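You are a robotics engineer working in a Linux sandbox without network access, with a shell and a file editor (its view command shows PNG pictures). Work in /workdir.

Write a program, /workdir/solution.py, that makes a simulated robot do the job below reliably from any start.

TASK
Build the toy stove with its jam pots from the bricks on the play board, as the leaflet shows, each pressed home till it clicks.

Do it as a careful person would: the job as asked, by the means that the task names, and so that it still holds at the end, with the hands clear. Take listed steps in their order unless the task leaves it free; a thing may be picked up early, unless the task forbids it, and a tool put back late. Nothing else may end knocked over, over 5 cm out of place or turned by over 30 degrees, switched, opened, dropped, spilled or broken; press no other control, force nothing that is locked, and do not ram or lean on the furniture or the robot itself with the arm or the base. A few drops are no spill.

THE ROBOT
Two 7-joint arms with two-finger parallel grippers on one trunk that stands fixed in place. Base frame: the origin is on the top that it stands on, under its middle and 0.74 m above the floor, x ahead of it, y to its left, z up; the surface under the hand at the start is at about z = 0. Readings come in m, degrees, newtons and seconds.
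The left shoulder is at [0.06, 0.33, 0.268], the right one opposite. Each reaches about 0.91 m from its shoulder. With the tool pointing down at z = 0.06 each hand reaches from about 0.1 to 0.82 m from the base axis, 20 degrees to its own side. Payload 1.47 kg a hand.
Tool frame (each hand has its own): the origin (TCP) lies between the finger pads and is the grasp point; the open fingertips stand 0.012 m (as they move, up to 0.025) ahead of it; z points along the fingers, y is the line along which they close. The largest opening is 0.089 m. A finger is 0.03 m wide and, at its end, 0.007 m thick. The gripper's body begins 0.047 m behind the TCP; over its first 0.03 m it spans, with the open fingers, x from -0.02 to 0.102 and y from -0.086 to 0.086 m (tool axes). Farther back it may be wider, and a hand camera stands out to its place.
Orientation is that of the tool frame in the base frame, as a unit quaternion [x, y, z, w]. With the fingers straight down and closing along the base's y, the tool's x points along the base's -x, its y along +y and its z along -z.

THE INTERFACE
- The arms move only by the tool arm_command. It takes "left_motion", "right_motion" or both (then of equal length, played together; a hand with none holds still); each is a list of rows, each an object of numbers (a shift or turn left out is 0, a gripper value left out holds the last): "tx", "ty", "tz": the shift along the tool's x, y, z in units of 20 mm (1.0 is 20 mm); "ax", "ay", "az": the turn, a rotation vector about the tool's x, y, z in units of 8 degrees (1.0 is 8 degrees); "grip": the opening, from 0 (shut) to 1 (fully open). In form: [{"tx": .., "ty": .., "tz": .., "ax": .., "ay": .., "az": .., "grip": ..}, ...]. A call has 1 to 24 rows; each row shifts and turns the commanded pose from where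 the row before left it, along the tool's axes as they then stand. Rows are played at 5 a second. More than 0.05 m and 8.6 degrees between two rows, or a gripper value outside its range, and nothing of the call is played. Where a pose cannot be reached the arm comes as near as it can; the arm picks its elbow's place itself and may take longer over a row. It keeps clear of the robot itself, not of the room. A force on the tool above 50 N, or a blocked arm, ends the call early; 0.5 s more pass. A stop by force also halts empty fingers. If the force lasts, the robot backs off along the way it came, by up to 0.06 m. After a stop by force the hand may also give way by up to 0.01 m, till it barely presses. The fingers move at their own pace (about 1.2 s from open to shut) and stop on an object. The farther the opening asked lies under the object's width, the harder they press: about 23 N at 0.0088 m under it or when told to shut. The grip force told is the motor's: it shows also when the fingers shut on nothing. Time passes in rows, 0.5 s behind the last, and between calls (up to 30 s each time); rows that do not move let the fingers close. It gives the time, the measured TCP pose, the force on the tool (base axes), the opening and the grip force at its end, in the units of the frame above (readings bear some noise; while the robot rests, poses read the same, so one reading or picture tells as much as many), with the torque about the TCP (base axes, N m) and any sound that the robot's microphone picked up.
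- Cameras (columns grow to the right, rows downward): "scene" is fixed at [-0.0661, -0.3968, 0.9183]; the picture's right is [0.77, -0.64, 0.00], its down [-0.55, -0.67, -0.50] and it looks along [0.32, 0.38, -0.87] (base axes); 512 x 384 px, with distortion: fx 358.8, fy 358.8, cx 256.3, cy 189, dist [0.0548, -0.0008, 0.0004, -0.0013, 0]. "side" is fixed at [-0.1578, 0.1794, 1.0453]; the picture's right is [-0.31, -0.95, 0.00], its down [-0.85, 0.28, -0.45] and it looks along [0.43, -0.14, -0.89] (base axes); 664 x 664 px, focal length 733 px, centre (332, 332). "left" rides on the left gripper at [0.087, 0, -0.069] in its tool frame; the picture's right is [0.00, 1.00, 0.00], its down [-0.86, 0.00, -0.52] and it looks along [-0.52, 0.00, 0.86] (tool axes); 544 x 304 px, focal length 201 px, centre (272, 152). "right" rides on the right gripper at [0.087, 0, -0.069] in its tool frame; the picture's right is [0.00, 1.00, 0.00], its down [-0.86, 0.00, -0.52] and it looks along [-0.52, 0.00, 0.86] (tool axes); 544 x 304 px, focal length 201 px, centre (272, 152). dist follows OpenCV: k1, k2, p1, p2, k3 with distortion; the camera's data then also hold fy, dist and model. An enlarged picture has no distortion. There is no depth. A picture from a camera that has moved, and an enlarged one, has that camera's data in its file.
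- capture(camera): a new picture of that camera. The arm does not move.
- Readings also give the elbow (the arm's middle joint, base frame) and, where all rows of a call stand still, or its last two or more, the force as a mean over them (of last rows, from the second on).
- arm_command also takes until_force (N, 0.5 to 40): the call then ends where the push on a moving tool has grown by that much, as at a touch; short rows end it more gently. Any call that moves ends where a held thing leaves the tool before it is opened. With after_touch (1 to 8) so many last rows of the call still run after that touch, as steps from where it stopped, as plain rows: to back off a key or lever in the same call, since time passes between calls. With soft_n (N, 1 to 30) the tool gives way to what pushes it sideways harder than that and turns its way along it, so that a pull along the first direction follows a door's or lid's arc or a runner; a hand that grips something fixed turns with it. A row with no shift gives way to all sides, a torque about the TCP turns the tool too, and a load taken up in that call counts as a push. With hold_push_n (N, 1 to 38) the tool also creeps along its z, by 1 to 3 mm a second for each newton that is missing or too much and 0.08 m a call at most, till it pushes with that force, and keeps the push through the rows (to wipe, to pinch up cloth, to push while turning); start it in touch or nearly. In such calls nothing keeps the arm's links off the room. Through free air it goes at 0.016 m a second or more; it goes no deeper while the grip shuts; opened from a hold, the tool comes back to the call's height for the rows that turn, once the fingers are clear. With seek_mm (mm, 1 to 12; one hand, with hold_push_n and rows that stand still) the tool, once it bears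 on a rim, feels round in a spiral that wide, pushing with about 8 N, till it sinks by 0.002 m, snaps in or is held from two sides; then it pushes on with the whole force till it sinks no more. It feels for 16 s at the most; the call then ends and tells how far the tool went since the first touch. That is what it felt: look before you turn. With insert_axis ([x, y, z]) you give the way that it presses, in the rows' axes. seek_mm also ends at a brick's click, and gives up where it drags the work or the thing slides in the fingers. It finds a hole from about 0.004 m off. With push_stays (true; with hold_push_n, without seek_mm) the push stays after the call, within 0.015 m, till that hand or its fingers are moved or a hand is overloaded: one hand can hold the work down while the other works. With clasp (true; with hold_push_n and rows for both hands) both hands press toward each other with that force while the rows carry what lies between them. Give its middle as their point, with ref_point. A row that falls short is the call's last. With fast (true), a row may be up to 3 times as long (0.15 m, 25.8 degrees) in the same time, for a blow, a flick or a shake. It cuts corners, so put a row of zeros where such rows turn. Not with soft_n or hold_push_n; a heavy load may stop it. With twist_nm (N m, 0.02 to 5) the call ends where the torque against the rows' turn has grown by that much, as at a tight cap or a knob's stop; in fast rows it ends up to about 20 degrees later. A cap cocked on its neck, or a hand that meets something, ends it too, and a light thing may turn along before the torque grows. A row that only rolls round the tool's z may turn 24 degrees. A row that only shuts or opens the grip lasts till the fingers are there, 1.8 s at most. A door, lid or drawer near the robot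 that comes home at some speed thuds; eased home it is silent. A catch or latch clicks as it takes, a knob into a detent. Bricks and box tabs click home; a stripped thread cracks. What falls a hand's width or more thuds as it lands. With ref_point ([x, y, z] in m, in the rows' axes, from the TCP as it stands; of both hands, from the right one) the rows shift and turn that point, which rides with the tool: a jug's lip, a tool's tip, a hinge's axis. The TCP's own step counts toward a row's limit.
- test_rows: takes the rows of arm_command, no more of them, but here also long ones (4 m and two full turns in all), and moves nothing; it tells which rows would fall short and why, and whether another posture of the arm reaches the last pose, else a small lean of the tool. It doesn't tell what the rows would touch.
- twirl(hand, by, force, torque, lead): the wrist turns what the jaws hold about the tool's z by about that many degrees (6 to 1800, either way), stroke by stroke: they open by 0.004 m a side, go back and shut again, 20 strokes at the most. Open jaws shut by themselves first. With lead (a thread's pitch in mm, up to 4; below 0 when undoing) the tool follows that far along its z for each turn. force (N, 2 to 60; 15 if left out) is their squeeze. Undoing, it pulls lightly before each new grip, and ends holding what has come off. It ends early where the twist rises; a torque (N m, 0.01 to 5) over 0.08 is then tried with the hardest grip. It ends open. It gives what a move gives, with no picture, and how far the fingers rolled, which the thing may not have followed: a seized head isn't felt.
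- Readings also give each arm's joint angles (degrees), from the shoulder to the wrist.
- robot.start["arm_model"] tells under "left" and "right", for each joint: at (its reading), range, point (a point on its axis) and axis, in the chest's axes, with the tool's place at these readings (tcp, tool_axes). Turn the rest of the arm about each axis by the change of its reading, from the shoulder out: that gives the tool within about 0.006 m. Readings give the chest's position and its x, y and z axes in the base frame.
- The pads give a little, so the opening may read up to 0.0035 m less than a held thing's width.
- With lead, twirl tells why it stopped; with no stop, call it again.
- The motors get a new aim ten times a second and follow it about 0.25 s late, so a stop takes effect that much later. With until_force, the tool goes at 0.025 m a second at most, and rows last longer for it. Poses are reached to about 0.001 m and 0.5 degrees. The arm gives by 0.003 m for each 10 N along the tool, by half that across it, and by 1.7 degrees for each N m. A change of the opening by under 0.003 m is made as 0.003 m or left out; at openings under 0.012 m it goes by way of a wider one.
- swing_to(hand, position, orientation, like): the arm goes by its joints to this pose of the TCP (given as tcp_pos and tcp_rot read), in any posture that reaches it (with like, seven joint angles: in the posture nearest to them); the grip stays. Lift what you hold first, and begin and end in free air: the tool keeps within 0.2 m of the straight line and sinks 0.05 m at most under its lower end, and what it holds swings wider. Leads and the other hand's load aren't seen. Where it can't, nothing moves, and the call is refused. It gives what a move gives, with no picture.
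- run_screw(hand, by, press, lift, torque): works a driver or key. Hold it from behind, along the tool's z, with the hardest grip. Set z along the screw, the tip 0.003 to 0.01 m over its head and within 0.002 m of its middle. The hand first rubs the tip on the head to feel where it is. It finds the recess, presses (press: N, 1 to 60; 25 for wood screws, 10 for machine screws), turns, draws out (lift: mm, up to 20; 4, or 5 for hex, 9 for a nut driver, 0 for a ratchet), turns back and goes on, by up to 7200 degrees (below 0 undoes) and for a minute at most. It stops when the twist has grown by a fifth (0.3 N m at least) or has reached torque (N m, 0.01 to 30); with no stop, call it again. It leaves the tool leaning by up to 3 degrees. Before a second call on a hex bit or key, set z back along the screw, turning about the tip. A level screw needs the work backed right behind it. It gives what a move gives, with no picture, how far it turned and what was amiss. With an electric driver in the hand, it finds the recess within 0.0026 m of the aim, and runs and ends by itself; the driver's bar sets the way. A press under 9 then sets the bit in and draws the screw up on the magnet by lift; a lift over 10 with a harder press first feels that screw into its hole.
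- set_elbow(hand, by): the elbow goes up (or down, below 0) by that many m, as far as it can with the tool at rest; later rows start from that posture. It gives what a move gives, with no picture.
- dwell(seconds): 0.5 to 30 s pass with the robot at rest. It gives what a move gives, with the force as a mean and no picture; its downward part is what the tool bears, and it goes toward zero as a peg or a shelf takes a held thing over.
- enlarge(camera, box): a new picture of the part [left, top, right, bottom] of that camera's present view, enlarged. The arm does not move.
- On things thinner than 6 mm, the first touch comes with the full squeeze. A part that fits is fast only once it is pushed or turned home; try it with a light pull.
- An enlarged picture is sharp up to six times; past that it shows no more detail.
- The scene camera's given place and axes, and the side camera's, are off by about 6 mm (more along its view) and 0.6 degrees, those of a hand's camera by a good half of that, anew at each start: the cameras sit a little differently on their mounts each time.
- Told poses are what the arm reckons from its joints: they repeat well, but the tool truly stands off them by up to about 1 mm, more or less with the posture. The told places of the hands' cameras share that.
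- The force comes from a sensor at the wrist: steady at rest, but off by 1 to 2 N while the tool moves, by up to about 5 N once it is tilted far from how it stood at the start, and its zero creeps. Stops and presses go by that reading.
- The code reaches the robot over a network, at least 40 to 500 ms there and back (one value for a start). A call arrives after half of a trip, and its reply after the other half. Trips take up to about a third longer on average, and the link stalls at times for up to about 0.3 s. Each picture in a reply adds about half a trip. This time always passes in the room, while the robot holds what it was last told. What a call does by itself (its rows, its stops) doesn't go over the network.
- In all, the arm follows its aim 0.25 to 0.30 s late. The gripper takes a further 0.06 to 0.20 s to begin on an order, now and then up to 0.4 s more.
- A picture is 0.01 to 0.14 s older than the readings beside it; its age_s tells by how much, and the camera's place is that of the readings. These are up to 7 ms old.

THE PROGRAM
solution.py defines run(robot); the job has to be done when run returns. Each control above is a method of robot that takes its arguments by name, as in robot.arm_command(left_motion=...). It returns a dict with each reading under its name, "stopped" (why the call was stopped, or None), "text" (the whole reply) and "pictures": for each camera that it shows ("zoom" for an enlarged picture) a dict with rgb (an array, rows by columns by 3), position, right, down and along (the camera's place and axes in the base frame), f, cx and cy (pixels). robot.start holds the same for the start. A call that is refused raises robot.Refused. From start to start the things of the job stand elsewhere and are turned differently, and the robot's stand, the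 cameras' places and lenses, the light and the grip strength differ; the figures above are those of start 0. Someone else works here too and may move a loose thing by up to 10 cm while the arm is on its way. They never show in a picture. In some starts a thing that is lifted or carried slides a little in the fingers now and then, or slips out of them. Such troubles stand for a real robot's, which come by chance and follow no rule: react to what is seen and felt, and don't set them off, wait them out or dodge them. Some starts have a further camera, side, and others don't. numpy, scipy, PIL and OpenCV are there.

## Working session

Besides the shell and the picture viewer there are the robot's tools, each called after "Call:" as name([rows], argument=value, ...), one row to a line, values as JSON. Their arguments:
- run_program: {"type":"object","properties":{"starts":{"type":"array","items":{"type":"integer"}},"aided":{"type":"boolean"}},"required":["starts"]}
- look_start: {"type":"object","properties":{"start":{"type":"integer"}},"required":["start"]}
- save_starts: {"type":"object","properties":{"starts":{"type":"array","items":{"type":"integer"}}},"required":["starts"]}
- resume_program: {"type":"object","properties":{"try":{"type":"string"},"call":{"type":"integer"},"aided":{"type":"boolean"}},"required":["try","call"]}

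Start 0 reads:
t: 0.0
left_tcp_pos: [0.4179, 0.1991, 0.283]
left_tcp_rot: [0.0, 1.0, 0.0, 0.0]
left_contact_force: [0.0, 0.0, 0.0]
left_torque: [0.0, 0.0, 0.0]
left_gripper_width: 0.0888
left_grasp_force: 0.0
left_joint angles: [38.3, -19.6, -15.8, 126.8, -5.5, 72.2, -155.0]
left_elbow: [0.0291, 0.3732, 0.5611]
right_tcp_pos: [0.434, -0.1597, 0.2887]
right_tcp_rot: [0.0, 1.0, 0.0, 0.0]
right_contact_force: [0.0, 0.0, 0.0]
right_torque: [0.0, 0.0, 0.0]
right_gripper_width: 0.0888
right_grasp_force: 0.1
right_joint angles: [83.0, -21.9, -50.3, 120.0, -17.2, 75.0, -140.6]
right_elbow: [0.09, -0.412, 0.552]
chest position: [0.0, 0.0001, 0.268]
chest axes: [[1.0, -0.0004, 0.0], [0.0004, 1.0, 0.0], [0.0, 0.0, 1.0]]
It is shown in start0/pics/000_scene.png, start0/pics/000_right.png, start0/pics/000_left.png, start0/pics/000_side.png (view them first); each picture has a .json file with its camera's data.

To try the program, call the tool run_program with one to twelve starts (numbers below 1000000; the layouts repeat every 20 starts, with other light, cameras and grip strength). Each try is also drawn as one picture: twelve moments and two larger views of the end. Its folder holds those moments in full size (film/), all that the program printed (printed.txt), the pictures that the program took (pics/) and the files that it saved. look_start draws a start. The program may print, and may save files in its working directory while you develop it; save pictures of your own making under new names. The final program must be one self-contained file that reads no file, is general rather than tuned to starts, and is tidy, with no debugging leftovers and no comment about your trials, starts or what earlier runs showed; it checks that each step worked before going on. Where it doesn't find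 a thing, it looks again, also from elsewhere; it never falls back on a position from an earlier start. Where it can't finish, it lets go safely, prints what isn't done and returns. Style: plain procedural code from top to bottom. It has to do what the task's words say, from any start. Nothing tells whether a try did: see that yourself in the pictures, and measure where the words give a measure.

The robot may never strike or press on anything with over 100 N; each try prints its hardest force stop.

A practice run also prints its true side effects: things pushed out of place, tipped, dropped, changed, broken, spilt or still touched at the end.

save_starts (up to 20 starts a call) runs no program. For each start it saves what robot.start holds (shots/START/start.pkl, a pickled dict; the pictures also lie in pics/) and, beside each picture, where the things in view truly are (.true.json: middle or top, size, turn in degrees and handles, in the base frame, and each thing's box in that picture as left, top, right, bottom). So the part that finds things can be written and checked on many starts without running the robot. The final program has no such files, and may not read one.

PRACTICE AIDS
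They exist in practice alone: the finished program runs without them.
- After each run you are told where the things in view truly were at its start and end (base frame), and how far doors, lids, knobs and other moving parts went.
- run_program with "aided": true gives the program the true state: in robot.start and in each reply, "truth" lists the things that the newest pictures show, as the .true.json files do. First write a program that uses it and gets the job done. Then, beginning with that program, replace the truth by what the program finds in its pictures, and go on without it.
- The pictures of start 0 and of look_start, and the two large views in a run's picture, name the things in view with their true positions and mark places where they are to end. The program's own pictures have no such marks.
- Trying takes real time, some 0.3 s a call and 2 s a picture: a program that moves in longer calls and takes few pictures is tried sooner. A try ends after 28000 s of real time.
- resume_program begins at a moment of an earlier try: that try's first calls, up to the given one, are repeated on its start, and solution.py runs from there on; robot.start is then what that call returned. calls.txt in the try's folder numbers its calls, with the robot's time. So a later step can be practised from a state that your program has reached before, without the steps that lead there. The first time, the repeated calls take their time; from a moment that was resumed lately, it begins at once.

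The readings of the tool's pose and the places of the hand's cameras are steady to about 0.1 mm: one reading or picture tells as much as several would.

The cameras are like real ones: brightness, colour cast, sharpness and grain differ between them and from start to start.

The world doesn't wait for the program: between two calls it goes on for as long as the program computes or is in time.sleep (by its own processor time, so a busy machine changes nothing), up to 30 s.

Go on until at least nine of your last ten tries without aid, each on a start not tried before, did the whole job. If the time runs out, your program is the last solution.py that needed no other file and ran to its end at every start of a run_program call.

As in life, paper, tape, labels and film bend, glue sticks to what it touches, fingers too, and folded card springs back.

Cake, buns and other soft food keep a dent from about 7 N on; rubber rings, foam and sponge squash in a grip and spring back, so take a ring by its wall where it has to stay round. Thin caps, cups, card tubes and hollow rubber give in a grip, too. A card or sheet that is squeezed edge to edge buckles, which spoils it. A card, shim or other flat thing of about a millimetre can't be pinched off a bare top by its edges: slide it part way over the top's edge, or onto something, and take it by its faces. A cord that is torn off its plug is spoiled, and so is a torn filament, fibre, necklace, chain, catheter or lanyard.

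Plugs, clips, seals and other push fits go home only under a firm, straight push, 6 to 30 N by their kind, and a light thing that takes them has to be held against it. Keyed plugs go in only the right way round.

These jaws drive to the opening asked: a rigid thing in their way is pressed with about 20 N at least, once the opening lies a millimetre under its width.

```bash
cd /workdir; ls -laR . | head -50; for f in start0/pics/*.json; do echo $f; cat $f; echo; done; nproc; free -g; python3 -c "import numpy, scipy, cv2, PIL; print(numpy.__version__, scipy.__version__, cv2.__version__, PIL.__version__)"; python3 --version
```

```text
.:
total 16
drwxr-xr-x  4 agent agent 4096 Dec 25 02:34 .
drwxr-xr-x 22 root  root  4096 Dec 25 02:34 ..
drwxr-xr-x  2 agent agent 4096 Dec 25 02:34 pics
drwxr-xr-x  3 agent agent 4096 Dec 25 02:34 start0

./pics:
total 8
drwxr-xr-x 2 agent agent 4096 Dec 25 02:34 .
drwxr-xr-x 4 agent agent 4096 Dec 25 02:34 ..

./start0:
total 12
drwxr-xr-x 3 agent agent 4096 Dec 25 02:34 .
drwxr-xr-x 4 agent agent 4096 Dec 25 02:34 ..
drwxr-xr-x 2 agent agent 4096 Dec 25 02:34 pics

./start0/pics:
total 1412
drwxr-xr-x 2 agent agent   4096 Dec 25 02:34 .
drwxr-xr-x 3 agent agent   4096 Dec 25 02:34 ..
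-rw-r--r-- 1 agent agent    194 Jan  1  1970 000_left.json
-rw-r--r-- 1 agent agent 225485 Jan  1  1970 000_left.png
-rw-r--r-- 1 agent agent    192 Jan  1  1970 000_right.json
-rw-r--r-- 1 agent agent 250272 Jan  1  1970 000_right.png
-rw-r--r-- 1 agent agent    278 Jan  1  1970 000_scene.json
-rw-r--r-- 1 agent agent 281863 Jan  1  1970 000_scene.png
-rw-r--r-- 1 agent agent    199 Jan  1  1970 000_side.json
-rw-r--r-- 1 agent agent 651939 Jan  1  1970 000_side.png
start0/pics/000_left.json
{"position": [0.3306, 0.1992, 0.3523], "right": [-0.0007, 1.0, 0.0008], "down": [0.8562, 0.0002, 0.5166], "along": [0.5166, 0.001, -0.8562], "f": 200.9, "cx": 272.0, "cy": 152.0, "age_s": 0.026}
start0/pics/000_right.json
{"position": [0.3476, -0.1597, 0.3578], "right": [-0.0005, 1.0, 0.0004], "down": [0.856, 0.0003, 0.517], "along": [0.517, 0.0007, -0.856], "f": 200.9, "cx": 272.0, "cy": 152.0, "age_s": 0.054}
start0/pics/000_scene.json
{"position": [-0.0661, -0.3968, 0.9183], "right": [0.7707, -0.6373, 0.0], "down": [-0.5535, -0.6693, -0.4956], "along": [0.3159, 0.382, -0.8685], "f": 358.8, "cx": 256.3, "cy": 189.0, "fy": 358.8, "dist": [0.0548, -0.0008, 0.0004, -0.0013, 0], "model": "radial", "age_s": 0.123}
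start0/pics/000_side.json
{"position": [-0.1578, 0.1794, 1.0453], "right": [-0.3125, -0.9499, 0.0], "down": [-0.8469, 0.2786, -0.453], "along": [0.4303, -0.1416, -0.8915], "f": 732.8, "cx": 332.0, "cy": 332.0, "age_s": 0.097}
2
               total        used        free      shared  buff/cache   available
Mem:               3           0           3           0           0           3
Swap:              0           0           0
2.3.5 1.16.1 4.12.0 12.3.0
Python 3.13.15
```

View /workdir/start0/pics/000_scene.png

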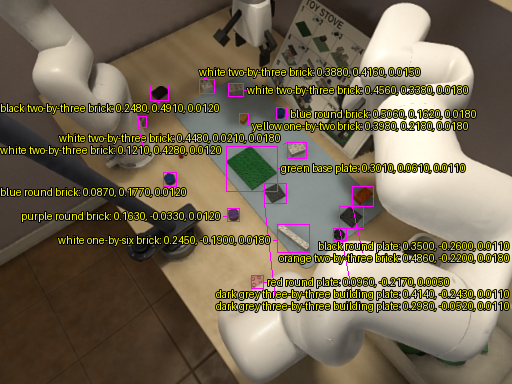

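View /workdir/start0/pics/000_side.png

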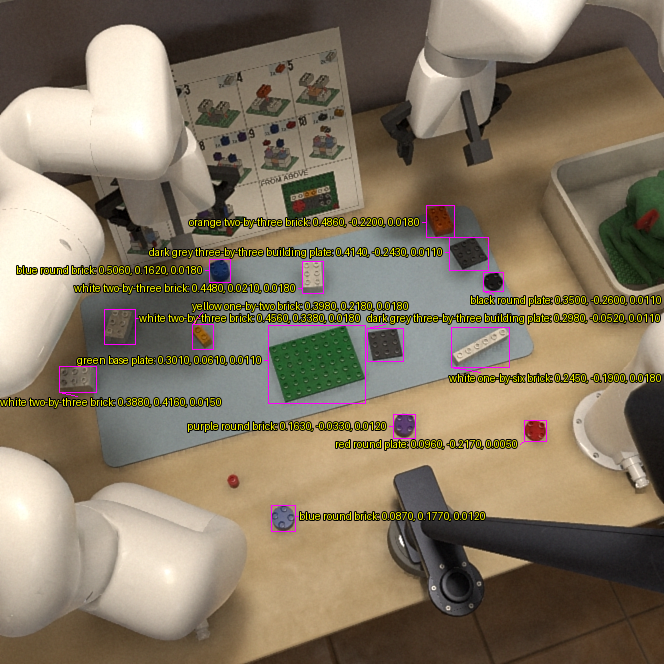

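View /workdir/start0/pics/000_left.png

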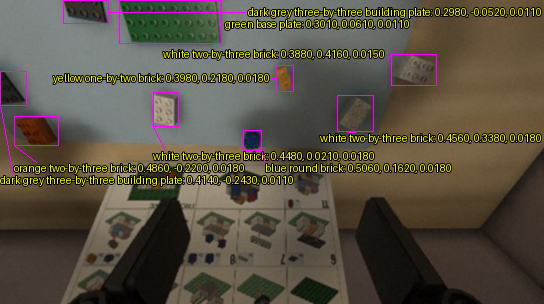

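View /workdir/start0/pics/000_right.png

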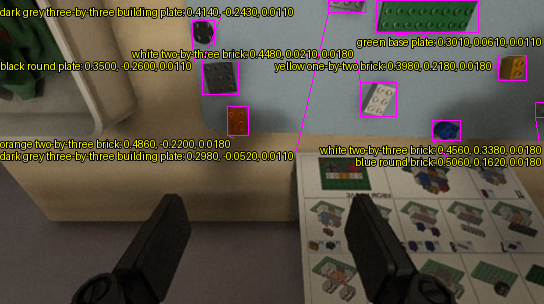

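Call:
save_starts(starts=[0,1,2,3,4,5,6,7,8,9,10,11,12,13,14,15,16,17,18,19])

```text
shots/0: start.pkl, pics/000_scene.true.json, pics/000_right.true.json, pics/000_left.true.json, pics/000_side.true.json
shots/1: start.pkl, pics/000_scene.true.json, pics/000_right.true.json, pics/000_left.true.json, pics/000_side.true.json
shots/2: start.pkl, pics/000_scene.true.json, pics/000_right.true.json, pics/000_left.true.json, pics/000_side.true.json
shots/3: start.pkl, pics/000_scene.true.json, pics/000_right.true.json, pics/000_left.true.json, pics/000_side.true.json
shots/4: start.pkl, pics/000_scene.true.json, pics/000_right.true.json, pics/000_left.true.json, pics/000_side.true.json
shots/5: start.pkl, pics/000_scene.true.json, pics/000_right.true.json, pics/000_left.true.json, pics/000_side.true.json
shots/6: start.pkl, pics/000_scene.true.json, pics/000_right.true.json, pics/000_left.true.json, pics/000_side.true.json
shots/7: start.pkl, pics/000_scene.true.json, pics/000_right.true.json, pics/000_left.true.json, pics/000_side.true.json
shots/8: start.pkl, pics/000_scene.true.json, pics/000_right.true.json, pics/000_left.true.json, pics/000_side.true.json
shots/9: start.pkl, pics/000_scene.true.json, pics/000_right.true.json, pics/000_left.true.json, pics/000_side.true.json
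shots/10: start.pkl, pics/000_scene.true.json, pics/000_right.true.json, pics/000_left.true.json, pics/000_side.true.json
shots/11: start.pkl, pics/000_scene.true.json, pics/000_right.true.json, pics/000_left.true.json, pics/000_side.true.json
shots/12: start.pkl, pics/000_scene.true.json, pics/000_right.true.json, pics/000_left.true.json, pics/000_side.true.json
shots/13: start.pkl, pics/000_scene.true.json, pics/000_right.true.json, pics/000_left.true.json, pics/000_side.true.json
shots/14: start.pkl, pics/000_scene.true.json, pics/000_right.true.json, pics/000_left.true.json, pics/000_side.true.json
shots/15: start.pkl, pics/000_scene.true.json, pics/000_right.true.json, pics/000_left.true.json, pics/000_side.true.json
shots/16: start.pkl, pics/000_scene.true.json, pics/000_right.true.json, pics/000_left.true.json, pics/000_side.true.json
shots/17: start.pkl, pics/000_scene.true.json, pics/000_right.true.json, pics/000_left.true.json, pics/000_side.true.json
shots/18: start.pkl, pics/000_scene.true.json, pics/000_right.true.json, pics/000_left.true.json, pics/000_side.true.json
shots/19: start.pkl, pics/000_scene.true.json, pics/000_right.true.json, pics/000_left.true.json, pics/000_side.true.json
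```

```bash
cd /workdir; ls -la shots/0 shots/0/pics shots/1/pics; cat shots/0/pics/000_side.true.json; python3 -c "
import pickle
d=pickle.load(open('shots/0/start.pkl','rb'))
for k,v in d.items():
    if k=='pictures':
        for c,p in v.items(): print(c,{a:(b.shape if hasattr(b,'shape') and a=='rgb' else b) for a,b in p.items()})
    else: print(k,repr(v))
"
```

```text
shots/0:
total 2856
drwxr-xr-x  3 agent agent    4096 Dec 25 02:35 .
drwxr-xr-x 22 agent agent    4096 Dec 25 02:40 ..
drwxr-xr-x  2 agent agent    4096 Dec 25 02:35 pics
-rw-r--r--  1 agent agent 2909923 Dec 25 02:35 start.pkl

shots/0/pics:
total 1368
drwxr-xr-x 2 agent agent   4096 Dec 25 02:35 .
drwxr-xr-x 3 agent agent   4096 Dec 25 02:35 ..
-rw-r--r-- 1 agent agent    194 Jan  1  1970 000_left.json
-rw-r--r-- 1 agent agent 211870 Jan  1  1970 000_left.png
-rw-r--r-- 1 agent agent   2750 Jan  1  1970 000_left.true.json
-rw-r--r-- 1 agent agent    192 Jan  1  1970 000_right.json
-rw-r--r-- 1 agent agent 240836 Jan  1  1970 000_right.png
-rw-r--r-- 1 agent agent   2756 Jan  1  1970 000_right.true.json
-rw-r--r-- 1 agent agent    278 Jan  1  1970 000_scene.json
-rw-r--r-- 1 agent agent 252777 Jan  1  1970 000_scene.png
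-rw-r--r-- 1 agent agent   2967 Jan  1  1970 000_scene.true.json
-rw-r--r-- 1 agent agent    199 Jan  1  1970 000_side.json
-rw-r--r-- 1 agent agent 650244 Jan  1  1970 000_side.png
-rw-r--r-- 1 agent agent   2912 Jan  1  1970 000_side.true.json

shots/1/pics:
total 1428
drwxr-xr-x 2 agent agent   4096 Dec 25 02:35 .
drwxr-xr-x 3 agent agent   4096 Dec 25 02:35 ..
-rw-r--r-- 1 agent agent    194 Jan  1  1970 000_left.json
-rw-r--r-- 1 agent agent 229520 Jan  1  1970 000_left.png
-rw-r--r-- 1 agent agent   2748 Jan  1  1970 000_left.true.json
-rw-r--r-- 1 agent agent    195 Jan  1  1970 000_right.json
-rw-r--r-- 1 agent agent 217610 Jan  1  1970 000_right.png
-rw-r--r-- 1 agent agent   2807 Jan  1  1970 000_right.true.json
-rw-r--r-- 1 agent agent    277 Jan  1  1970 000_scene.json
-rw-r--r-- 1 agent agent 290108 Jan  1  1970 000_scene.png
-rw-r--r-- 1 agent agent   2970 Jan  1  1970 000_scene.true.json
-rw-r--r-- 1 agent agent    197 Jan  1  1970 000_side.json
-rw-r--r-- 1 agent agent 673209 Jan  1  1970 000_side.png
-rw-r--r-- 1 agent agent   2912 Jan  1  1970 000_side.true.json
{"time_s": 0.0, "things": [{"name": "green base plate", "centre": [0.301, 0.061, 0.011], "size": [0.128, 0.096, 0.011], "yaw": -90.0, "tilt": 0, "foot_top_z": [0.006, 0.017], "box": [268, 325, 365, 403]}, {"name": "black two-by-three brick", "centre": [0.248, 0.491, 0.012], "size": [0.048, 0.032, 0.023], "yaw": -169.0, "tilt": 0, "foot_top_z": [0.0, 0.023]}, {"name": "white two-by-three brick", "centre": [0.448, 0.021, 0.018], "size": [0.048, 0.032, 0.023], "yaw": -14.0, "tilt": 0, "foot_top_z": [0.006, 0.029], "box": [302, 261, 323, 293]}, {"name": "white two-by-three brick", "centre": [0.456, 0.338, 0.018], "size": [0.048, 0.032, 0.023], "yaw": 153.0, "tilt": 0, "foot_top_z": [0.006, 0.029], "box":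 [104, 309, 135, 344]}, {"name": "orange two-by-three brick", "centre": [0.486, -0.22, 0.018], "size": [0.048, 0.032, 0.023], "yaw": -1.0, "tilt": 0, "foot_top_z": [0.006, 0.029], "box": [426, 205, 454, 237]}, {"name": "white two-by-three brick", "centre": [0.121, 0.428, 0.012], "size": [0.048, 0.032, 0.023], "yaw": 123.0, "tilt": 0, "foot_top_z": [0.0, 0.023]}, {"name": "white two-by-three brick", "centre": [0.388, 0.416, 0.015], "size": [0.048, 0.032, 0.023], "yaw": 74.0, "tilt": 8, "foot_top_z": [0.0, 0.031], "box": [59, 366, 96, 392]}, {"name": "dark grey three-by-three building plate", "centre": [0.414, -0.243, 0.011], "size": [0.048, 0.048, 0.011], "yaw": 6.0, "tilt": 0, "foot_top_z": [0.006, 0.017], "box": [449, 237, 488, 270]}, {"name": "dark grey three-by-three building plate", "centre": [0.298, -0.052, 0.011], "size": [0.048, 0.048, 0.011], "yaw": 81.0, "tilt": 0, "foot_top_z": [0.006, 0.017], "box": [367, 328, 403, 361]}, {"name": "white one-by-six brick", "centre": [0.245, -0.19, 0.018], "size": [0.096, 0.016, 0.023], "yaw": 101.0, "tilt": 0, "foot_top_z": [0.006, 0.029], "box": [451, 327, 509, 367]}, {"name": "purple round brick", "centre": [0.163, -0.033, 0.012], "size": [0.032, 0.032, 0.023], "yaw": 157.0, "tilt": 0, "foot_top_z": [0.0, 0.023], "box": [393, 414, 415, 438]}, {"name": "blue round brick", "centre": [0.506, 0.162, 0.018], "size": [0.032, 0.032, 0.023], "yaw": 96.0, "tilt": 0, "foot_top_z": [0.006, 0.029], "box": [209, 259, 230, 282]}, {"name": "red round plate", "centre": [0.096, -0.217, 0.005], "size": [0.032, 0.032, 0.011], "yaw": -117.0, "tilt": 0, "foot_top_z": [0.0, 0.011], "box": [524, 420, 546, 441]}, {"name": "blue round brick", "centre": [0.087, 0.177, 0.012], "size": [0.032, 0.032, 0.023], "yaw": -69.0, "tilt": 0, "foot_top_z": [0.0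, 0.023], "box": [271, 505, 295, 531]}, {"name": "yellow one-by-two brick", "centre": [0.398, 0.218, 0.018], "size": [0.032, 0.016, 0.023], "yaw": 22.0, "tilt": 0, "foot_top_z": [0.006, 0.029], "box": [192, 324, 213, 349]}, {"name": "black round plate", "centre": [0.35, -0.26, 0.011], "size": [0.032, 0.032, 0.011], "yaw": -179.0, "tilt": 0, "foot_top_z": [0.006, 0.017], "box": [483, 272, 503, 291]}]}stopped None
text 't: 0.0\nleft_tcp_pos: [0.4179, 0.1991, 0.283]\nleft_tcp_rot: [0.0, 1.0, 0.0, 0.0]\nleft_contact_force: [0.0, 0.0, 0.0]\nleft_torque: [0.0, 0.0, 0.0]\nleft_gripper_width: 0.0888\nleft_grasp_force: 0.0\nleft_joint angles: [38.3, -19.6, -15.8, 126.8, -5.5, 72.2, -155.0]\nleft_elbow: [0.0291, 0.3732, 0.5611]\nright_tcp_pos: [0.434, -0.1597, 0.2887]\nright_tcp_rot: [0.0, 1.0, 0.0, 0.0]\nright_contact_force: [0.0, 0.0, 0.0]\nright_torque: [0.0, 0.0, 0.0]\nright_gripper_width: 0.0888\nright_grasp_force: 0.1\nright_joint angles: [83.0, -21.9, -50.3, 120.0, -17.2, 75.0, -140.6]\nright_elbow: [0.09, -0.412, 0.552]\nchest position: [0.0, 0.0001, 0.268]\nchest axes: [[1.0, -0.0004, 0.0], [0.0004, 1.0, 0.0], [0.0, 0.0, 1.0]]'
t 0.0
left_tcp_pos [0.4179, 0.1991, 0.283]
left_tcp_rot [0.0, 1.0, 0.0, 0.0]
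left_contact_force [0.0, 0.0, 0.0]
left_torque [0.0, 0.0, 0.0]
left_gripper_width 0.0888
left_grasp_force 0.0
left_joint angles [38.3, -19.6, -15.8, 126.8, -5.5, 72.2, -155.0]
left_elbow [0.0291, 0.3732, 0.5611]
right_tcp_pos [0.434, -0.1597, 0.2887]
right_tcp_rot [0.0, 1.0, 0.0, 0.0]
right_contact_force [0.0, 0.0, 0.0]
right_torque [0.0, 0.0, 0.0]
right_gripper_width 0.0888
right_grasp_force 0.1
right_joint angles [83.0, -21.9, -50.3, 120.0, -17.2, 75.0, -140.6]
right_elbow [0.09, -0.412, 0.552]
chest position [0.0, 0.0001, 0.268]
chest axes [[1.0, -0.0004, 0.0], [0.0004, 1.0, 0.0], [0.0, 0.0, 1.0]]
scene {'position': array([-0.0661, -0.3968,  0.9183]), 'right': array([ 0.7707, -0.6373,  0.    ]), 'down': array([-0.5535, -0.6693, -0.4956]), 'along': array([ 0.3159,  0.382 , -0.8685]), 'f': 358.8, 'cx': 256.3, 'cy': 189.0, 'fy': 358.8, 'dist': array([ 0.0548, -0.0008,  0.0004, -0.0013,  0.    ]), 'model': 'radial', 'age_s': 0.123, 'rgb': (384, 512, 3)}
right {'position': array([ 0.3476, -0.1597,  0.3578]), 'right': array([-5.e-04,  1.e+00,  4.e-04]), 'down': array([8.56e-01, 3.00e-04, 5.17e-01]), 'along': array([ 5.17e-01,  7.00e-04, -8.56e-01]), 'f': 200.9, 'cx': 272.0, 'cy': 152.0, 'age_s': 0.054, 'rgb': (304, 544, 3)}
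left {'position': array([0.3306, 0.1992, 0.3523]), 'right': array([-7.e-04,  1.e+00,  8.e-04]), 'down': array([8.562e-01, 2.000e-04, 5.166e-01]), 'along': array([ 0.5166,  0.001 , -0.8562]), 'f': 200.9, 'cx': 272.0, 'cy': 152.0, 'age_s': 0.026, 'rgb': (304, 544, 3)}
side {'position': array([-0.1578,  0.1794,  1.0453]), 'right': array([-0.3125, -0.9499,  0.    ]), 'down': array([-0.8469,  0.2786, -0.453 ]), 'along': array([ 0.4303, -0.1416, -0.8915]), 'f': 732.8, 'cx': 332.0, 'cy': 332.0, 'age_s': 0.097, 'rgb': (664, 664, 3)}
arm_model {'left': {'at': [38.27, -19.62, -15.8, 126.81, -5.52, 72.21, -154.96], 'range': [[-175.0, 175.0], [-116.0, 118.0], [-175.0, 175.0], [-3.0, 181.0], [-175.0, 175.0], [-95.0, 178.0], [-175.0, 175.0]], 'point': [[0.06, 0.33, 0.0], [0.06, 0.33, 0.0], [-0.0172, 0.3909, 0.276], [0.029, 0.3727, 0.293], [0.349, 0.2314, 0.2617], [0.349, 0.2314, 0.2617], [0.4178, 0.1993, 0.1647]], 'axis': [[0.0, 0.0, -1.0], [0.6194, 0.7851, 0.0], [0.2636, -0.208, -0.9419], [0.3946, 0.9143, -0.0914], [-0.8627, 0.4029, 0.3057], [0.4232, 0.906, 0.0001], [0.0002, -0.0002, 1.0]], 'slides': [False, False, False, False, False, False, False], 'tcp': [0.4178, 0.1993, 0.0149], 'tool_axes': [[-1.0, 0.0001, 0.0002], [0.0001, 1.0, 0.0002], [-0.0002, 0.0002, -1.0]]}, 'right': {'at': [82.96, -21.86, -50.26, 120.03, -17.25, 75.03, -140.59], 'range': [[-175.0, 175.0], [-116.0, 118.0], [-175.0, 175.0], [-3.0, 181.0], [-175.0, 175.0], [-95.0, 178.0], [-175.0, 175.0]], 'point': [[0.06, -0.33, 0.0], [0.06, -0.33, 0.0], [0.0466, -0.4383, 0.272], [0.0905, -0.4123, 0.2845], [0.3755, -0.2079, 0.2675], [0.3755, -0.2079, 0.2675], [0.4343, -0.1597, 0.1705]], 'axis': [[0.0, 0.0, 1.0], [-0.9925, 0.1226, 0.0], [-0.0456, -0.3695, 0.9281], [-0.547, 0.7866, 0.2863], [0.7465, 0.6132, -0.2584], [-0.6347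, 0.7727, -0.0001], [0.0001, -0.0001, -1.0]], 'slides': [False, False, False, False, False, False, False], 'tcp': [0.4343, -0.1597, 0.0207], 'tool_axes': [[-1.0, 0.0002, -0.0001], [0.0002, 1.0, -0.0001], [0.0001, -0.0001, -1.0]]}}
```

```bash
cd /workdir; python3 -c "
import json,glob,os
for s in range(20):
    seen={}
    cams=[]
    for c in ['scene','side','left','right']:
        f=f'shots/{s}/pics/000_{c}.true.json'
        if not os.path.exists(f): continue
        cams.append(c)
        for t in json.load(open(f))['things']:
            seen[(t['name'],tuple(t['centre']))]=t
    print('=== start',s,cams,len(seen))
    for t in seen.values():
        print('   %-42s %s yaw %6.1f tilt %s z %s'%(t['name'],t['centre'],t['yaw'],t['tilt'],t['foot_top_z']))
" | head -150
```

```text
=== start 0 ['scene', 'side', 'left', 'right'] 16
   green base plate                           [0.301, 0.061, 0.011] yaw  -90.0 tilt 0 z [0.006, 0.017]
   black two-by-three brick                   [0.248, 0.491, 0.012] yaw -169.0 tilt 0 z [0.0, 0.023]
   white two-by-three brick                   [0.448, 0.021, 0.018] yaw  -14.0 tilt 0 z [0.006, 0.029]
   white two-by-three brick                   [0.456, 0.338, 0.018] yaw  153.0 tilt 0 z [0.006, 0.029]
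   orange two-by-three brick                  [0.486, -0.22, 0.018] yaw   -1.0 tilt 0 z [0.006, 0.029]
   white two-by-three brick                   [0.121, 0.428, 0.012] yaw  123.0 tilt 0 z [0.0, 0.023]
   white two-by-three brick                   [0.388, 0.416, 0.015] yaw   74.0 tilt 8 z [0.0, 0.031]
   dark grey three-by-three building plate    [0.414, -0.243, 0.011] yaw    6.0 tilt 0 z [0.006, 0.017]
   dark grey three-by-three building plate    [0.298, -0.052, 0.011] yaw   81.0 tilt 0 z [0.006, 0.017]
   white one-by-six brick                     [0.245, -0.19, 0.018] yaw  101.0 tilt 0 z [0.006, 0.029]
   purple round brick                         [0.163, -0.033, 0.012] yaw  157.0 tilt 0 z [0.0, 0.023]
   blue round brick                           [0.506, 0.162, 0.018] yaw   96.0 tilt 0 z [0.006, 0.029]
   red round plate                            [0.096, -0.217, 0.005] yaw -117.0 tilt 0 z [0.0, 0.011]
   blue round brick                           [0.087, 0.177, 0.012] yaw  -69.0 tilt 0 z [0.0, 0.023]
   yellow one-by-two brick                    [0.398, 0.218, 0.018] yaw   22.0 tilt 0 z [0.006, 0.029]
   black round plate                          [0.35, -0.26, 0.011] yaw -179.0 tilt 0 z [0.006, 0.017]
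=== start 1 ['scene', 'side', 'left', 'right'] 16
   green base plate                           [0.278, 0.059, 0.011] yaw  -88.0 tilt 0 z [0.006, 0.017]
   black two-by-three brick                   [0.427, 0.349, 0.018] yaw -168.0 tilt 0 z [0.006, 0.029]
   white two-by-three brick                   [0.209, 0.423, 0.015] yaw   87.0 tilt 7 z [0.0, 0.03]
   white two-by-three brick                   [0.576, 0.347, 0.012] yaw  173.0 tilt 0 z [0.0, 0.023]
   orange two-by-three brick                  [0.378, 0.083, 0.018] yaw  -52.0 tilt 0 z [0.006, 0.029]
   white two-by-three brick                   [0.292, 0.198, 0.018] yaw -126.0 tilt 0 z [0.006, 0.029]
   white two-by-three brick                   [0.397, 0.192, 0.018] yaw  -34.0 tilt 0 z [0.006, 0.029]
   dark grey three-by-three building plate    [0.33, -0.335, 0.005] yaw   85.0 tilt 0 z [0.0, 0.011]
   dark grey three-by-three building plate    [0.283, -0.068, 0.011] yaw   42.0 tilt 0 z [0.006, 0.017]
   white one-by-six brick                     [0.094, -0.093, 0.012] yaw -137.0 tilt 0 z [0.0, 0.023]
   purple round brick                         [0.221, -0.16, 0.018] yaw  105.0 tilt 0 z [0.006, 0.029]
   blue round brick                           [0.55, 0.405, 0.012] yaw  -38.0 tilt 0 z [0.0, 0.023]
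   red round plate                            [0.259, -0.339, 0.005] yaw  108.0 tilt 0 z [0.0, 0.011]
   blue round brick                           [0.297, 0.267, 0.018] yaw   55.0 tilt 0 z [0.006, 0.029]
   yellow one-by-two brick                    [0.193, 0.07, 0.016] yaw -172.0 tilt 18 z [0.0, 0.032]
   black round plate                          [0.12, -0.166, 0.005] yaw  164.0 tilt 0 z [0.0, 0.011]
=== start 2 ['scene', 'side', 'left', 'right'] 16
   green base plate                           [0.278, 0.059, 0.011] yaw  -88.0 tilt 0 z [0.006, 0.017]
   black two-by-three brick                   [0.193, 0.243, 0.016] yaw   78.0 tilt 14 z [0.0, 0.033]
   white two-by-three brick                   [0.418, 0.033, 0.018] yaw  -31.0 tilt 0 z [0.006, 0.029]
   white two-by-three brick                   [0.373, 0.495, 0.012] yaw  146.0 tilt 0 z [0.0, 0.023]
   orange two-by-three brick                  [0.391, 0.178, 0.018] yaw -164.0 tilt 0 z [0.006, 0.029]
   white two-by-three brick                   [0.514, 0.226, 0.016] yaw  149.0 tilt 8 z [0.0, 0.031]
   white two-by-three brick                   [0.28, 0.314, 0.018] yaw  144.0 tilt 0 z [0.006, 0.029]
   dark grey three-by-three building plate    [0.482, -0.166, 0.011] yaw  170.0 tilt 0 z [0.006, 0.017]
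   dark grey three-by-three building plate    [0.116, -0.116, 0.005] yaw  126.0 tilt 0 z [0.0, 0.011]
   white one-by-six brick                     [0.174, -0.015, 0.012] yaw  -90.0 tilt 0 z [0.0, 0.023]
   purple round brick                         [0.128, -0.026, 0.012] yaw  109.0 tilt 0 z [0.0, 0.023]
   blue round brick                           [0.376, 0.417, 0.012] yaw  -46.0 tilt 0 z [0.0, 0.023]
   red round plate                            [0.317, -0.292, 0.009] yaw  165.0 tilt 12 z [0.0, 0.017]
   blue round brick                           [0.188, 0.425, 0.012] yaw   76.0 tilt 0 z [0.0, 0.023]
   yellow one-by-two brick                    [0.573, 0.392, 0.012] yaw    4.0 tilt 0 z [0.0, 0.023]
   black round plate                          [0.215, -0.214, 0.011] yaw  121.0 tilt 0 z [0.006, 0.017]
=== start 3 ['scene', 'side', 'left', 'right'] 16
   green base plate                           [0.278, 0.159, 0.011] yaw  -88.0 tilt 0 z [0.006, 0.017]
   black two-by-three brick                   [0.201, 0.369, 0.018] yaw  167.0 tilt 0 z [0.006, 0.029]
   white two-by-three brick                   [0.269, 0.53, 0.012] yaw  111.0 tilt 0 z [0.0, 0.023]
   white two-by-three brick                   [0.246, 0.259, 0.018] yaw    4.0 tilt 0 z [0.006, 0.029]
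   orange two-by-three brick                  [0.385, 0.074, 0.018] yaw  -51.0 tilt 0 z [0.006, 0.029]
   white two-by-three brick                   [0.429, 0.161, 0.018] yaw   72.0 tilt 0 z [0.006, 0.029]
   white two-by-three brick                   [0.371, 0.538, 0.012] yaw   15.0 tilt 0 z [0.0, 0.023]
   dark grey three-by-three building plate    [0.449, -0.213, 0.005] yaw  163.0 tilt 0 z [0.0, 0.011]
   dark grey three-by-three building plate    [0.223, -0.022, 0.011] yaw -129.0 tilt 0 z [0.006, 0.017]
   white one-by-six brick                     [0.095, 0.008, 0.012] yaw   55.0 tilt 0 z [0.0, 0.023]
   purple round brick                         [0.219, -0.171, 0.018] yaw  175.0 tilt 0 z [0.006, 0.029]
   blue round brick                           [0.449, 0.497, 0.018] yaw  105.0 tilt 0 z [0.006, 0.029]
   red round plate                            [0.278, -0.186, 0.01] yaw  180.0 tilt 17 z [0.0, 0.019]
   blue round brick                           [0.08, 0.419, 0.012] yaw  107.0 tilt 0 z [0.0, 0.023]
   yellow one-by-two brick                    [0.364, 0.381, 0.018] yaw   30.0 tilt 0 z [0.006, 0.029]
   black round plate                          [0.068, -0.113, 0.005] yaw   72.0 tilt 0 z [0.0, 0.011]
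=== start 4 ['scene', 'side', 'left', 'right'] 16
   green base plate                           [0.278, 0.059, 0.011] yaw  -88.0 tilt 0 z [0.006, 0.017]
   black two-by-three brick                   [0.102, 0.436, 0.012] yaw  171.0 tilt 0 z [0.0, 0.023]
   white two-by-three brick                   [0.184, 0.307, 0.015] yaw   10.0 tilt 8 z [0.0, 0.031]
   white two-by-three brick                   [0.24, 0.254, 0.018] yaw -166.0 tilt 0 z [0.006, 0.029]
   orange two-by-three brick                  [0.424, 0.074, 0.018] yaw -112.0 tilt 0 z [0.006, 0.029]
   white two-by-three brick                   [0.284, 0.407, 0.016] yaw  179.0 tilt 17 z [0.0, 0.032]
   white two-by-three brick                   [0.505, 0.231, 0.017] yaw -141.0 tilt 11 z [0.0, 0.034]
   dark grey three-by-three building plate    [0.411, -0.036, 0.011] yaw -122.0 tilt 0 z [0.006, 0.017]
   dark grey three-by-three building plate    [0.143, -0.021, 0.005] yaw  180.0 tilt 0 z [0.0, 0.011]
   white one-by-six brick                     [0.298, -0.183, 0.018] yaw -176.0 tilt 0 z [0.006, 0.029]
   purple round brick                         [0.21, -0.263, 0.018] yaw  -32.0 tilt 0 z [0.006, 0.029]
   blue round brick                           [0.399, 0.198, 0.018] yaw  166.0 tilt 0 z [0.006, 0.029]
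   red round plate                            [0.152, -0.121, 0.005] yaw  -43.0 tilt 0 z [0.0, 0.011]
   blue round brick                           [0.593, 0.362, 0.012] yaw -151.0 tilt 0 z [0.0, 0.023]
   yellow one-by-two brick                    [0.35, 0.219, 0.018] yaw  169.0 tilt 0 z [0.006, 0.029]
   black round plate                          [0.35, -0.293, 0.008] yaw  -63.0 tilt 12 z [0.0, 0.017]
=== start 5 ['scene', 'side', 'left', 'right'] 16
   green base plate                           [0.278, 0.009, 0.011] yaw  -88.0 tilt 0 z [0.006, 0.017]
   black two-by-three brick                   [0.472, 0.089, 0.018] yaw  -86.0 tilt 0 z [0.006, 0.029]
   white two-by-three brick                   [0.383, 0.286, 0.018] yaw  159.0 tilt 0 z [0.006, 0.029]
   white two-by-three brick                   [0.389, 0.111, 0.018] yaw   73.0 tilt 0 z [0.006, 0.029]
   orange two-by-three brick                  [0.421, -0.313, 0.018] yaw  163.0 tilt 0 z [0.006, 0.029]
   white two-by-three brick                   [0.226, 0.33, 0.018] yaw -156.0 tilt 0 z [0.006, 0.029]
   white two-by-three brick                   [0.262, 0.178, 0.018] yaw    9.0 tilt 0 z [0.006, 0.029]
   dark grey three-by-three building plate    [0.392, -0.199, 0.011] yaw   88.0 tilt 0 z [0.006, 0.017]
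   dark grey three-by-three building plate    [0.304, -0.168, 0.011] yaw  152.0 tilt 0 z [0.006, 0.017]
   white one-by-six brick                     [0.274, -0.284, 0.018] yaw   64.0 tilt 0 z [0.006, 0.029]
   purple round brick                         [0.195, -0.408, 0.012] yaw   39.0 tilt 0 z [0.0, 0.023]
   blue round brick                           [0.405, 0.036, 0.018] yaw -171.0 tilt 0 z [0.006, 0.029]
   red round plate                            [0.114, -0.165, 0.005] yaw -142.0 tilt 0 z [0.0, 0.011]
   blue round brick                           [0.514, 0.287, 0.015] yaw -125.0 tilt 13 z [-0.001, 0.031]
   yellow one-by-two brick                    [0.166, 0.043, 0.012] yaw  -60.0 tilt 0 z [0.0, 0.023]
   black round plate                          [0.148, -0.076, 0.005] yaw   92.0 tilt 0 z [0.0, 0.011]
=== start 6 ['scene', 'side', 'left', 'right'] 16
   green base plate                           [0.278, 0.159, 0.011] yaw  -88.0 tilt 0 z [0.006, 0.017]
   black two-by-three brick                   [0.076, 0.467, 0.012] yaw -101.0 tilt 0 z [0.0, 0.023]
   white two-by-three brick                   [0.376, 0.278, 0.018] yaw  146.0 tilt 0 z [0.006, 0.029]
   white two-by-three brick                   [0.215, 0.311, 0.018] yaw   -7.0 tilt 0 z [0.006, 0.029]
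   orange two-by-three brick                  [0.472, -0.001, 0.018] yaw  -11.0 tilt 0 z [0.006, 0.029]
   white two-by-three brick                   [0.414, 0.392, 0.018] yaw  -22.0 tilt 0 z [0.006, 0.029]
   white two-by-three brick                   [0.636, 0.48, 0.012] yaw -148.0 tilt 0 z [0.0, 0.023]
   dark grey three-by-three building plate    [0.473, 0.113, 0.011] yaw   23.0 tilt 0 z [0.006, 0.017]
   dark grey three-by-three building plate    [0.229, -0.04, 0.011] yaw  111.0 tilt 0 z [0.006, 0.017]
   white one-by-six brick                     [0.096, -0.086, 0.012] yaw  166.0 tilt 0 z [0.0, 0.023]
   purple round brick                         [0.265, -0.241, 0.012] yaw  158.0 tilt 0 z [0.0, 0.023]
   blue round brick                           [0.469, 0.275, 0.018] yaw -152.0 tilt 0 z [0.006, 0.029]
   red round plate                            [0.176, 0.074, 0.005] yaw   -1.0 tilt 0 z [0.0, 0.011]
   blue round brick                           [0.292, 0.553, 0.012] yaw  -88.0 tilt 0 z [0.0, 0.023]
   yellow one-by-two brick                    [0.097, 0.528, 0.012] yaw  -34.0 tilt 0 z [0.0, 0.023]
   black round plate                          [0.3, -0.023, 0.011] yaw  100.0 tilt 0 z [0.006, 0.017]
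=== start 7 ['scene', 'side', 'left', 'right'] 16
   green base plate                           [0.278, 0.259, 0.011] yaw  -88.0 tilt 0 z [0.006, 0.017]
   black two-by-three brick                   [0.263, 0.653, 0.012] yaw -160.0 tilt 0 z [0.0, 0.023]
   white two-by-three brick                   [0.238, 0.493, 0.018] yaw  -64.0 tilt 0 z [0.006, 0.029]
   white two-by-three brick                   [0.365, 0.39, 0.018] yaw -100.0 tilt 0 z [0.006, 0.029]
   orange two-by-three brick                  [0.512, 0.357, 0.016] yaw -150.0 tilt 9 z [0.0, 0.032]
   white two-by-three brick                   [0.438, 0.542, 0.018] yaw  -34.0 tilt 0 z [0.006, 0.029]
   white two-by-three brick                   [0.554, 0.61, 0.012] yaw  116.0 tilt 0 z [0.0, 0.023]
   dark grey three-by-three building plate    [0.455, 0.115, 0.011] yaw   81.0 tilt 0 z [0.006, 0.017]
   dark grey three-by-three building plate    [0.302, 0.137, 0.011] yaw -174.0 tilt 0 z [0.006, 0.017]
   white one-by-six brick                     [0.1, 0.153, 0.012] yaw  148.0 tilt 0 z [0.0, 0.023]
   purple round brick                         [0.26, 0.058, 0.018] yaw  -88.0 tilt 0 z [0.006, 0.029]
   blue round brick                           [0.29, 0.569, 0.018] yaw  158.0 tilt 0 z [0.006, 0.029]
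   red round plate                            [0.08, 0.046, 0.005] yaw    1.0 tilt 0 z [0.0, 0.011]
   blue round brick                           [0.417, 0.716, 0.012] yaw    0.0 tilt 0 z [0.0, 0.023]
   yellow one-by-two brick                    [0.167, 0.484, 0.012] yaw  127.0 tilt 0 z [0.0, 0.023]
   black round plate                          [0.1, -0.047, 0.005] yaw   20.0 tilt 0 z [0.0, 0.011]
=== start 8 ['scene', 'side', 'left', 'right'] 16
   green base plate                           [0.278, 0.009, 0.011] yaw  -88.0 tilt 0 z [0.006, 0.017]
   black two-by-three brick                   [0.252, 0.157, 0.018] yaw -146.0 tilt 0 z [0.006, 0.029]
   white two-by-three brick                   [0.427, -0.11, 0.018] yaw -130.0 tilt 0 z [0.006, 0.029]
   white two-by-three brick                   [0.326, 0.468, 0.012] yaw  101.0 tilt 0 z [0.0, 0.023]
   orange two-by-three brick                  [0.434, 0.143, 0.018] yaw   36.0 tilt 0 z [0.006, 0.029]
   white two-by-three brick                   [0.328, 0.37, 0.015] yaw -118.0 tilt 7 z [0.0, 0.03]
   white two-by-three brick                   [0.448, 0.214, 0.018] yaw  177.0 tilt 0 z [0.006, 0.029]
   dark grey three-by-three building plate    [0.438, -0.21, 0.011] yaw   51.0 tilt 0 z [0.006, 0.017]
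   dark grey three-by-three building plate    [0.293, -0.204, 0.011] yaw  -31.0 tilt 0 z [0.006, 0.017]
   white one-by-six brick                     [0.208, -0.114, 0.018] yaw -149.0 tilt 0 z [0.006, 0.029]
   purple round brick                         [0.248, -0.394, 0.012] yaw  120.0 tilt 0 z [0.0, 0.023]
   blue round brick                           [0.019, 0.231, 0.012] yaw  137.0 tilt 0 z [0.0, 0.023]
   red round plate                            [0.337, -0.378, 0.005] yaw   94.0 tilt 0 z [0.0, 0.011]Traceback (most recent call last):
  File "<string>", line 14, in <module>
    print('   %-42s %s yaw %6.1f tilt %s z %s'%(t['name'],t['centre'],t['yaw'],t['tilt'],t['foot_top_z']))
    ~~~~~^^^^^^^^^^^^^^^^^^^^^^^^^^^^^^^^^^^^^^^^^^^^^^^^^^^^^^^^^^^^^^^^^^^^^^^^^^^^^^^^^^^^^^^^^^^^^^^^^
BrokenPipeError: [Errno 32] Broken pipe
```

```bash
cd /workdir; mkdir -p v; python3 -c "
from PIL import Image
for k in range(4):
    W=Image.new('RGB',(664*3,664*2))
    for i in range(6):
        s=k*6+i
        if s>19: break
        W.paste(Image.open(f'shots/{s}/pics/000_side.png'),(664*(i%3),664*(i//3)))
    W.save(f'v/side{k}.png')
"
```

```text
(no output)
```

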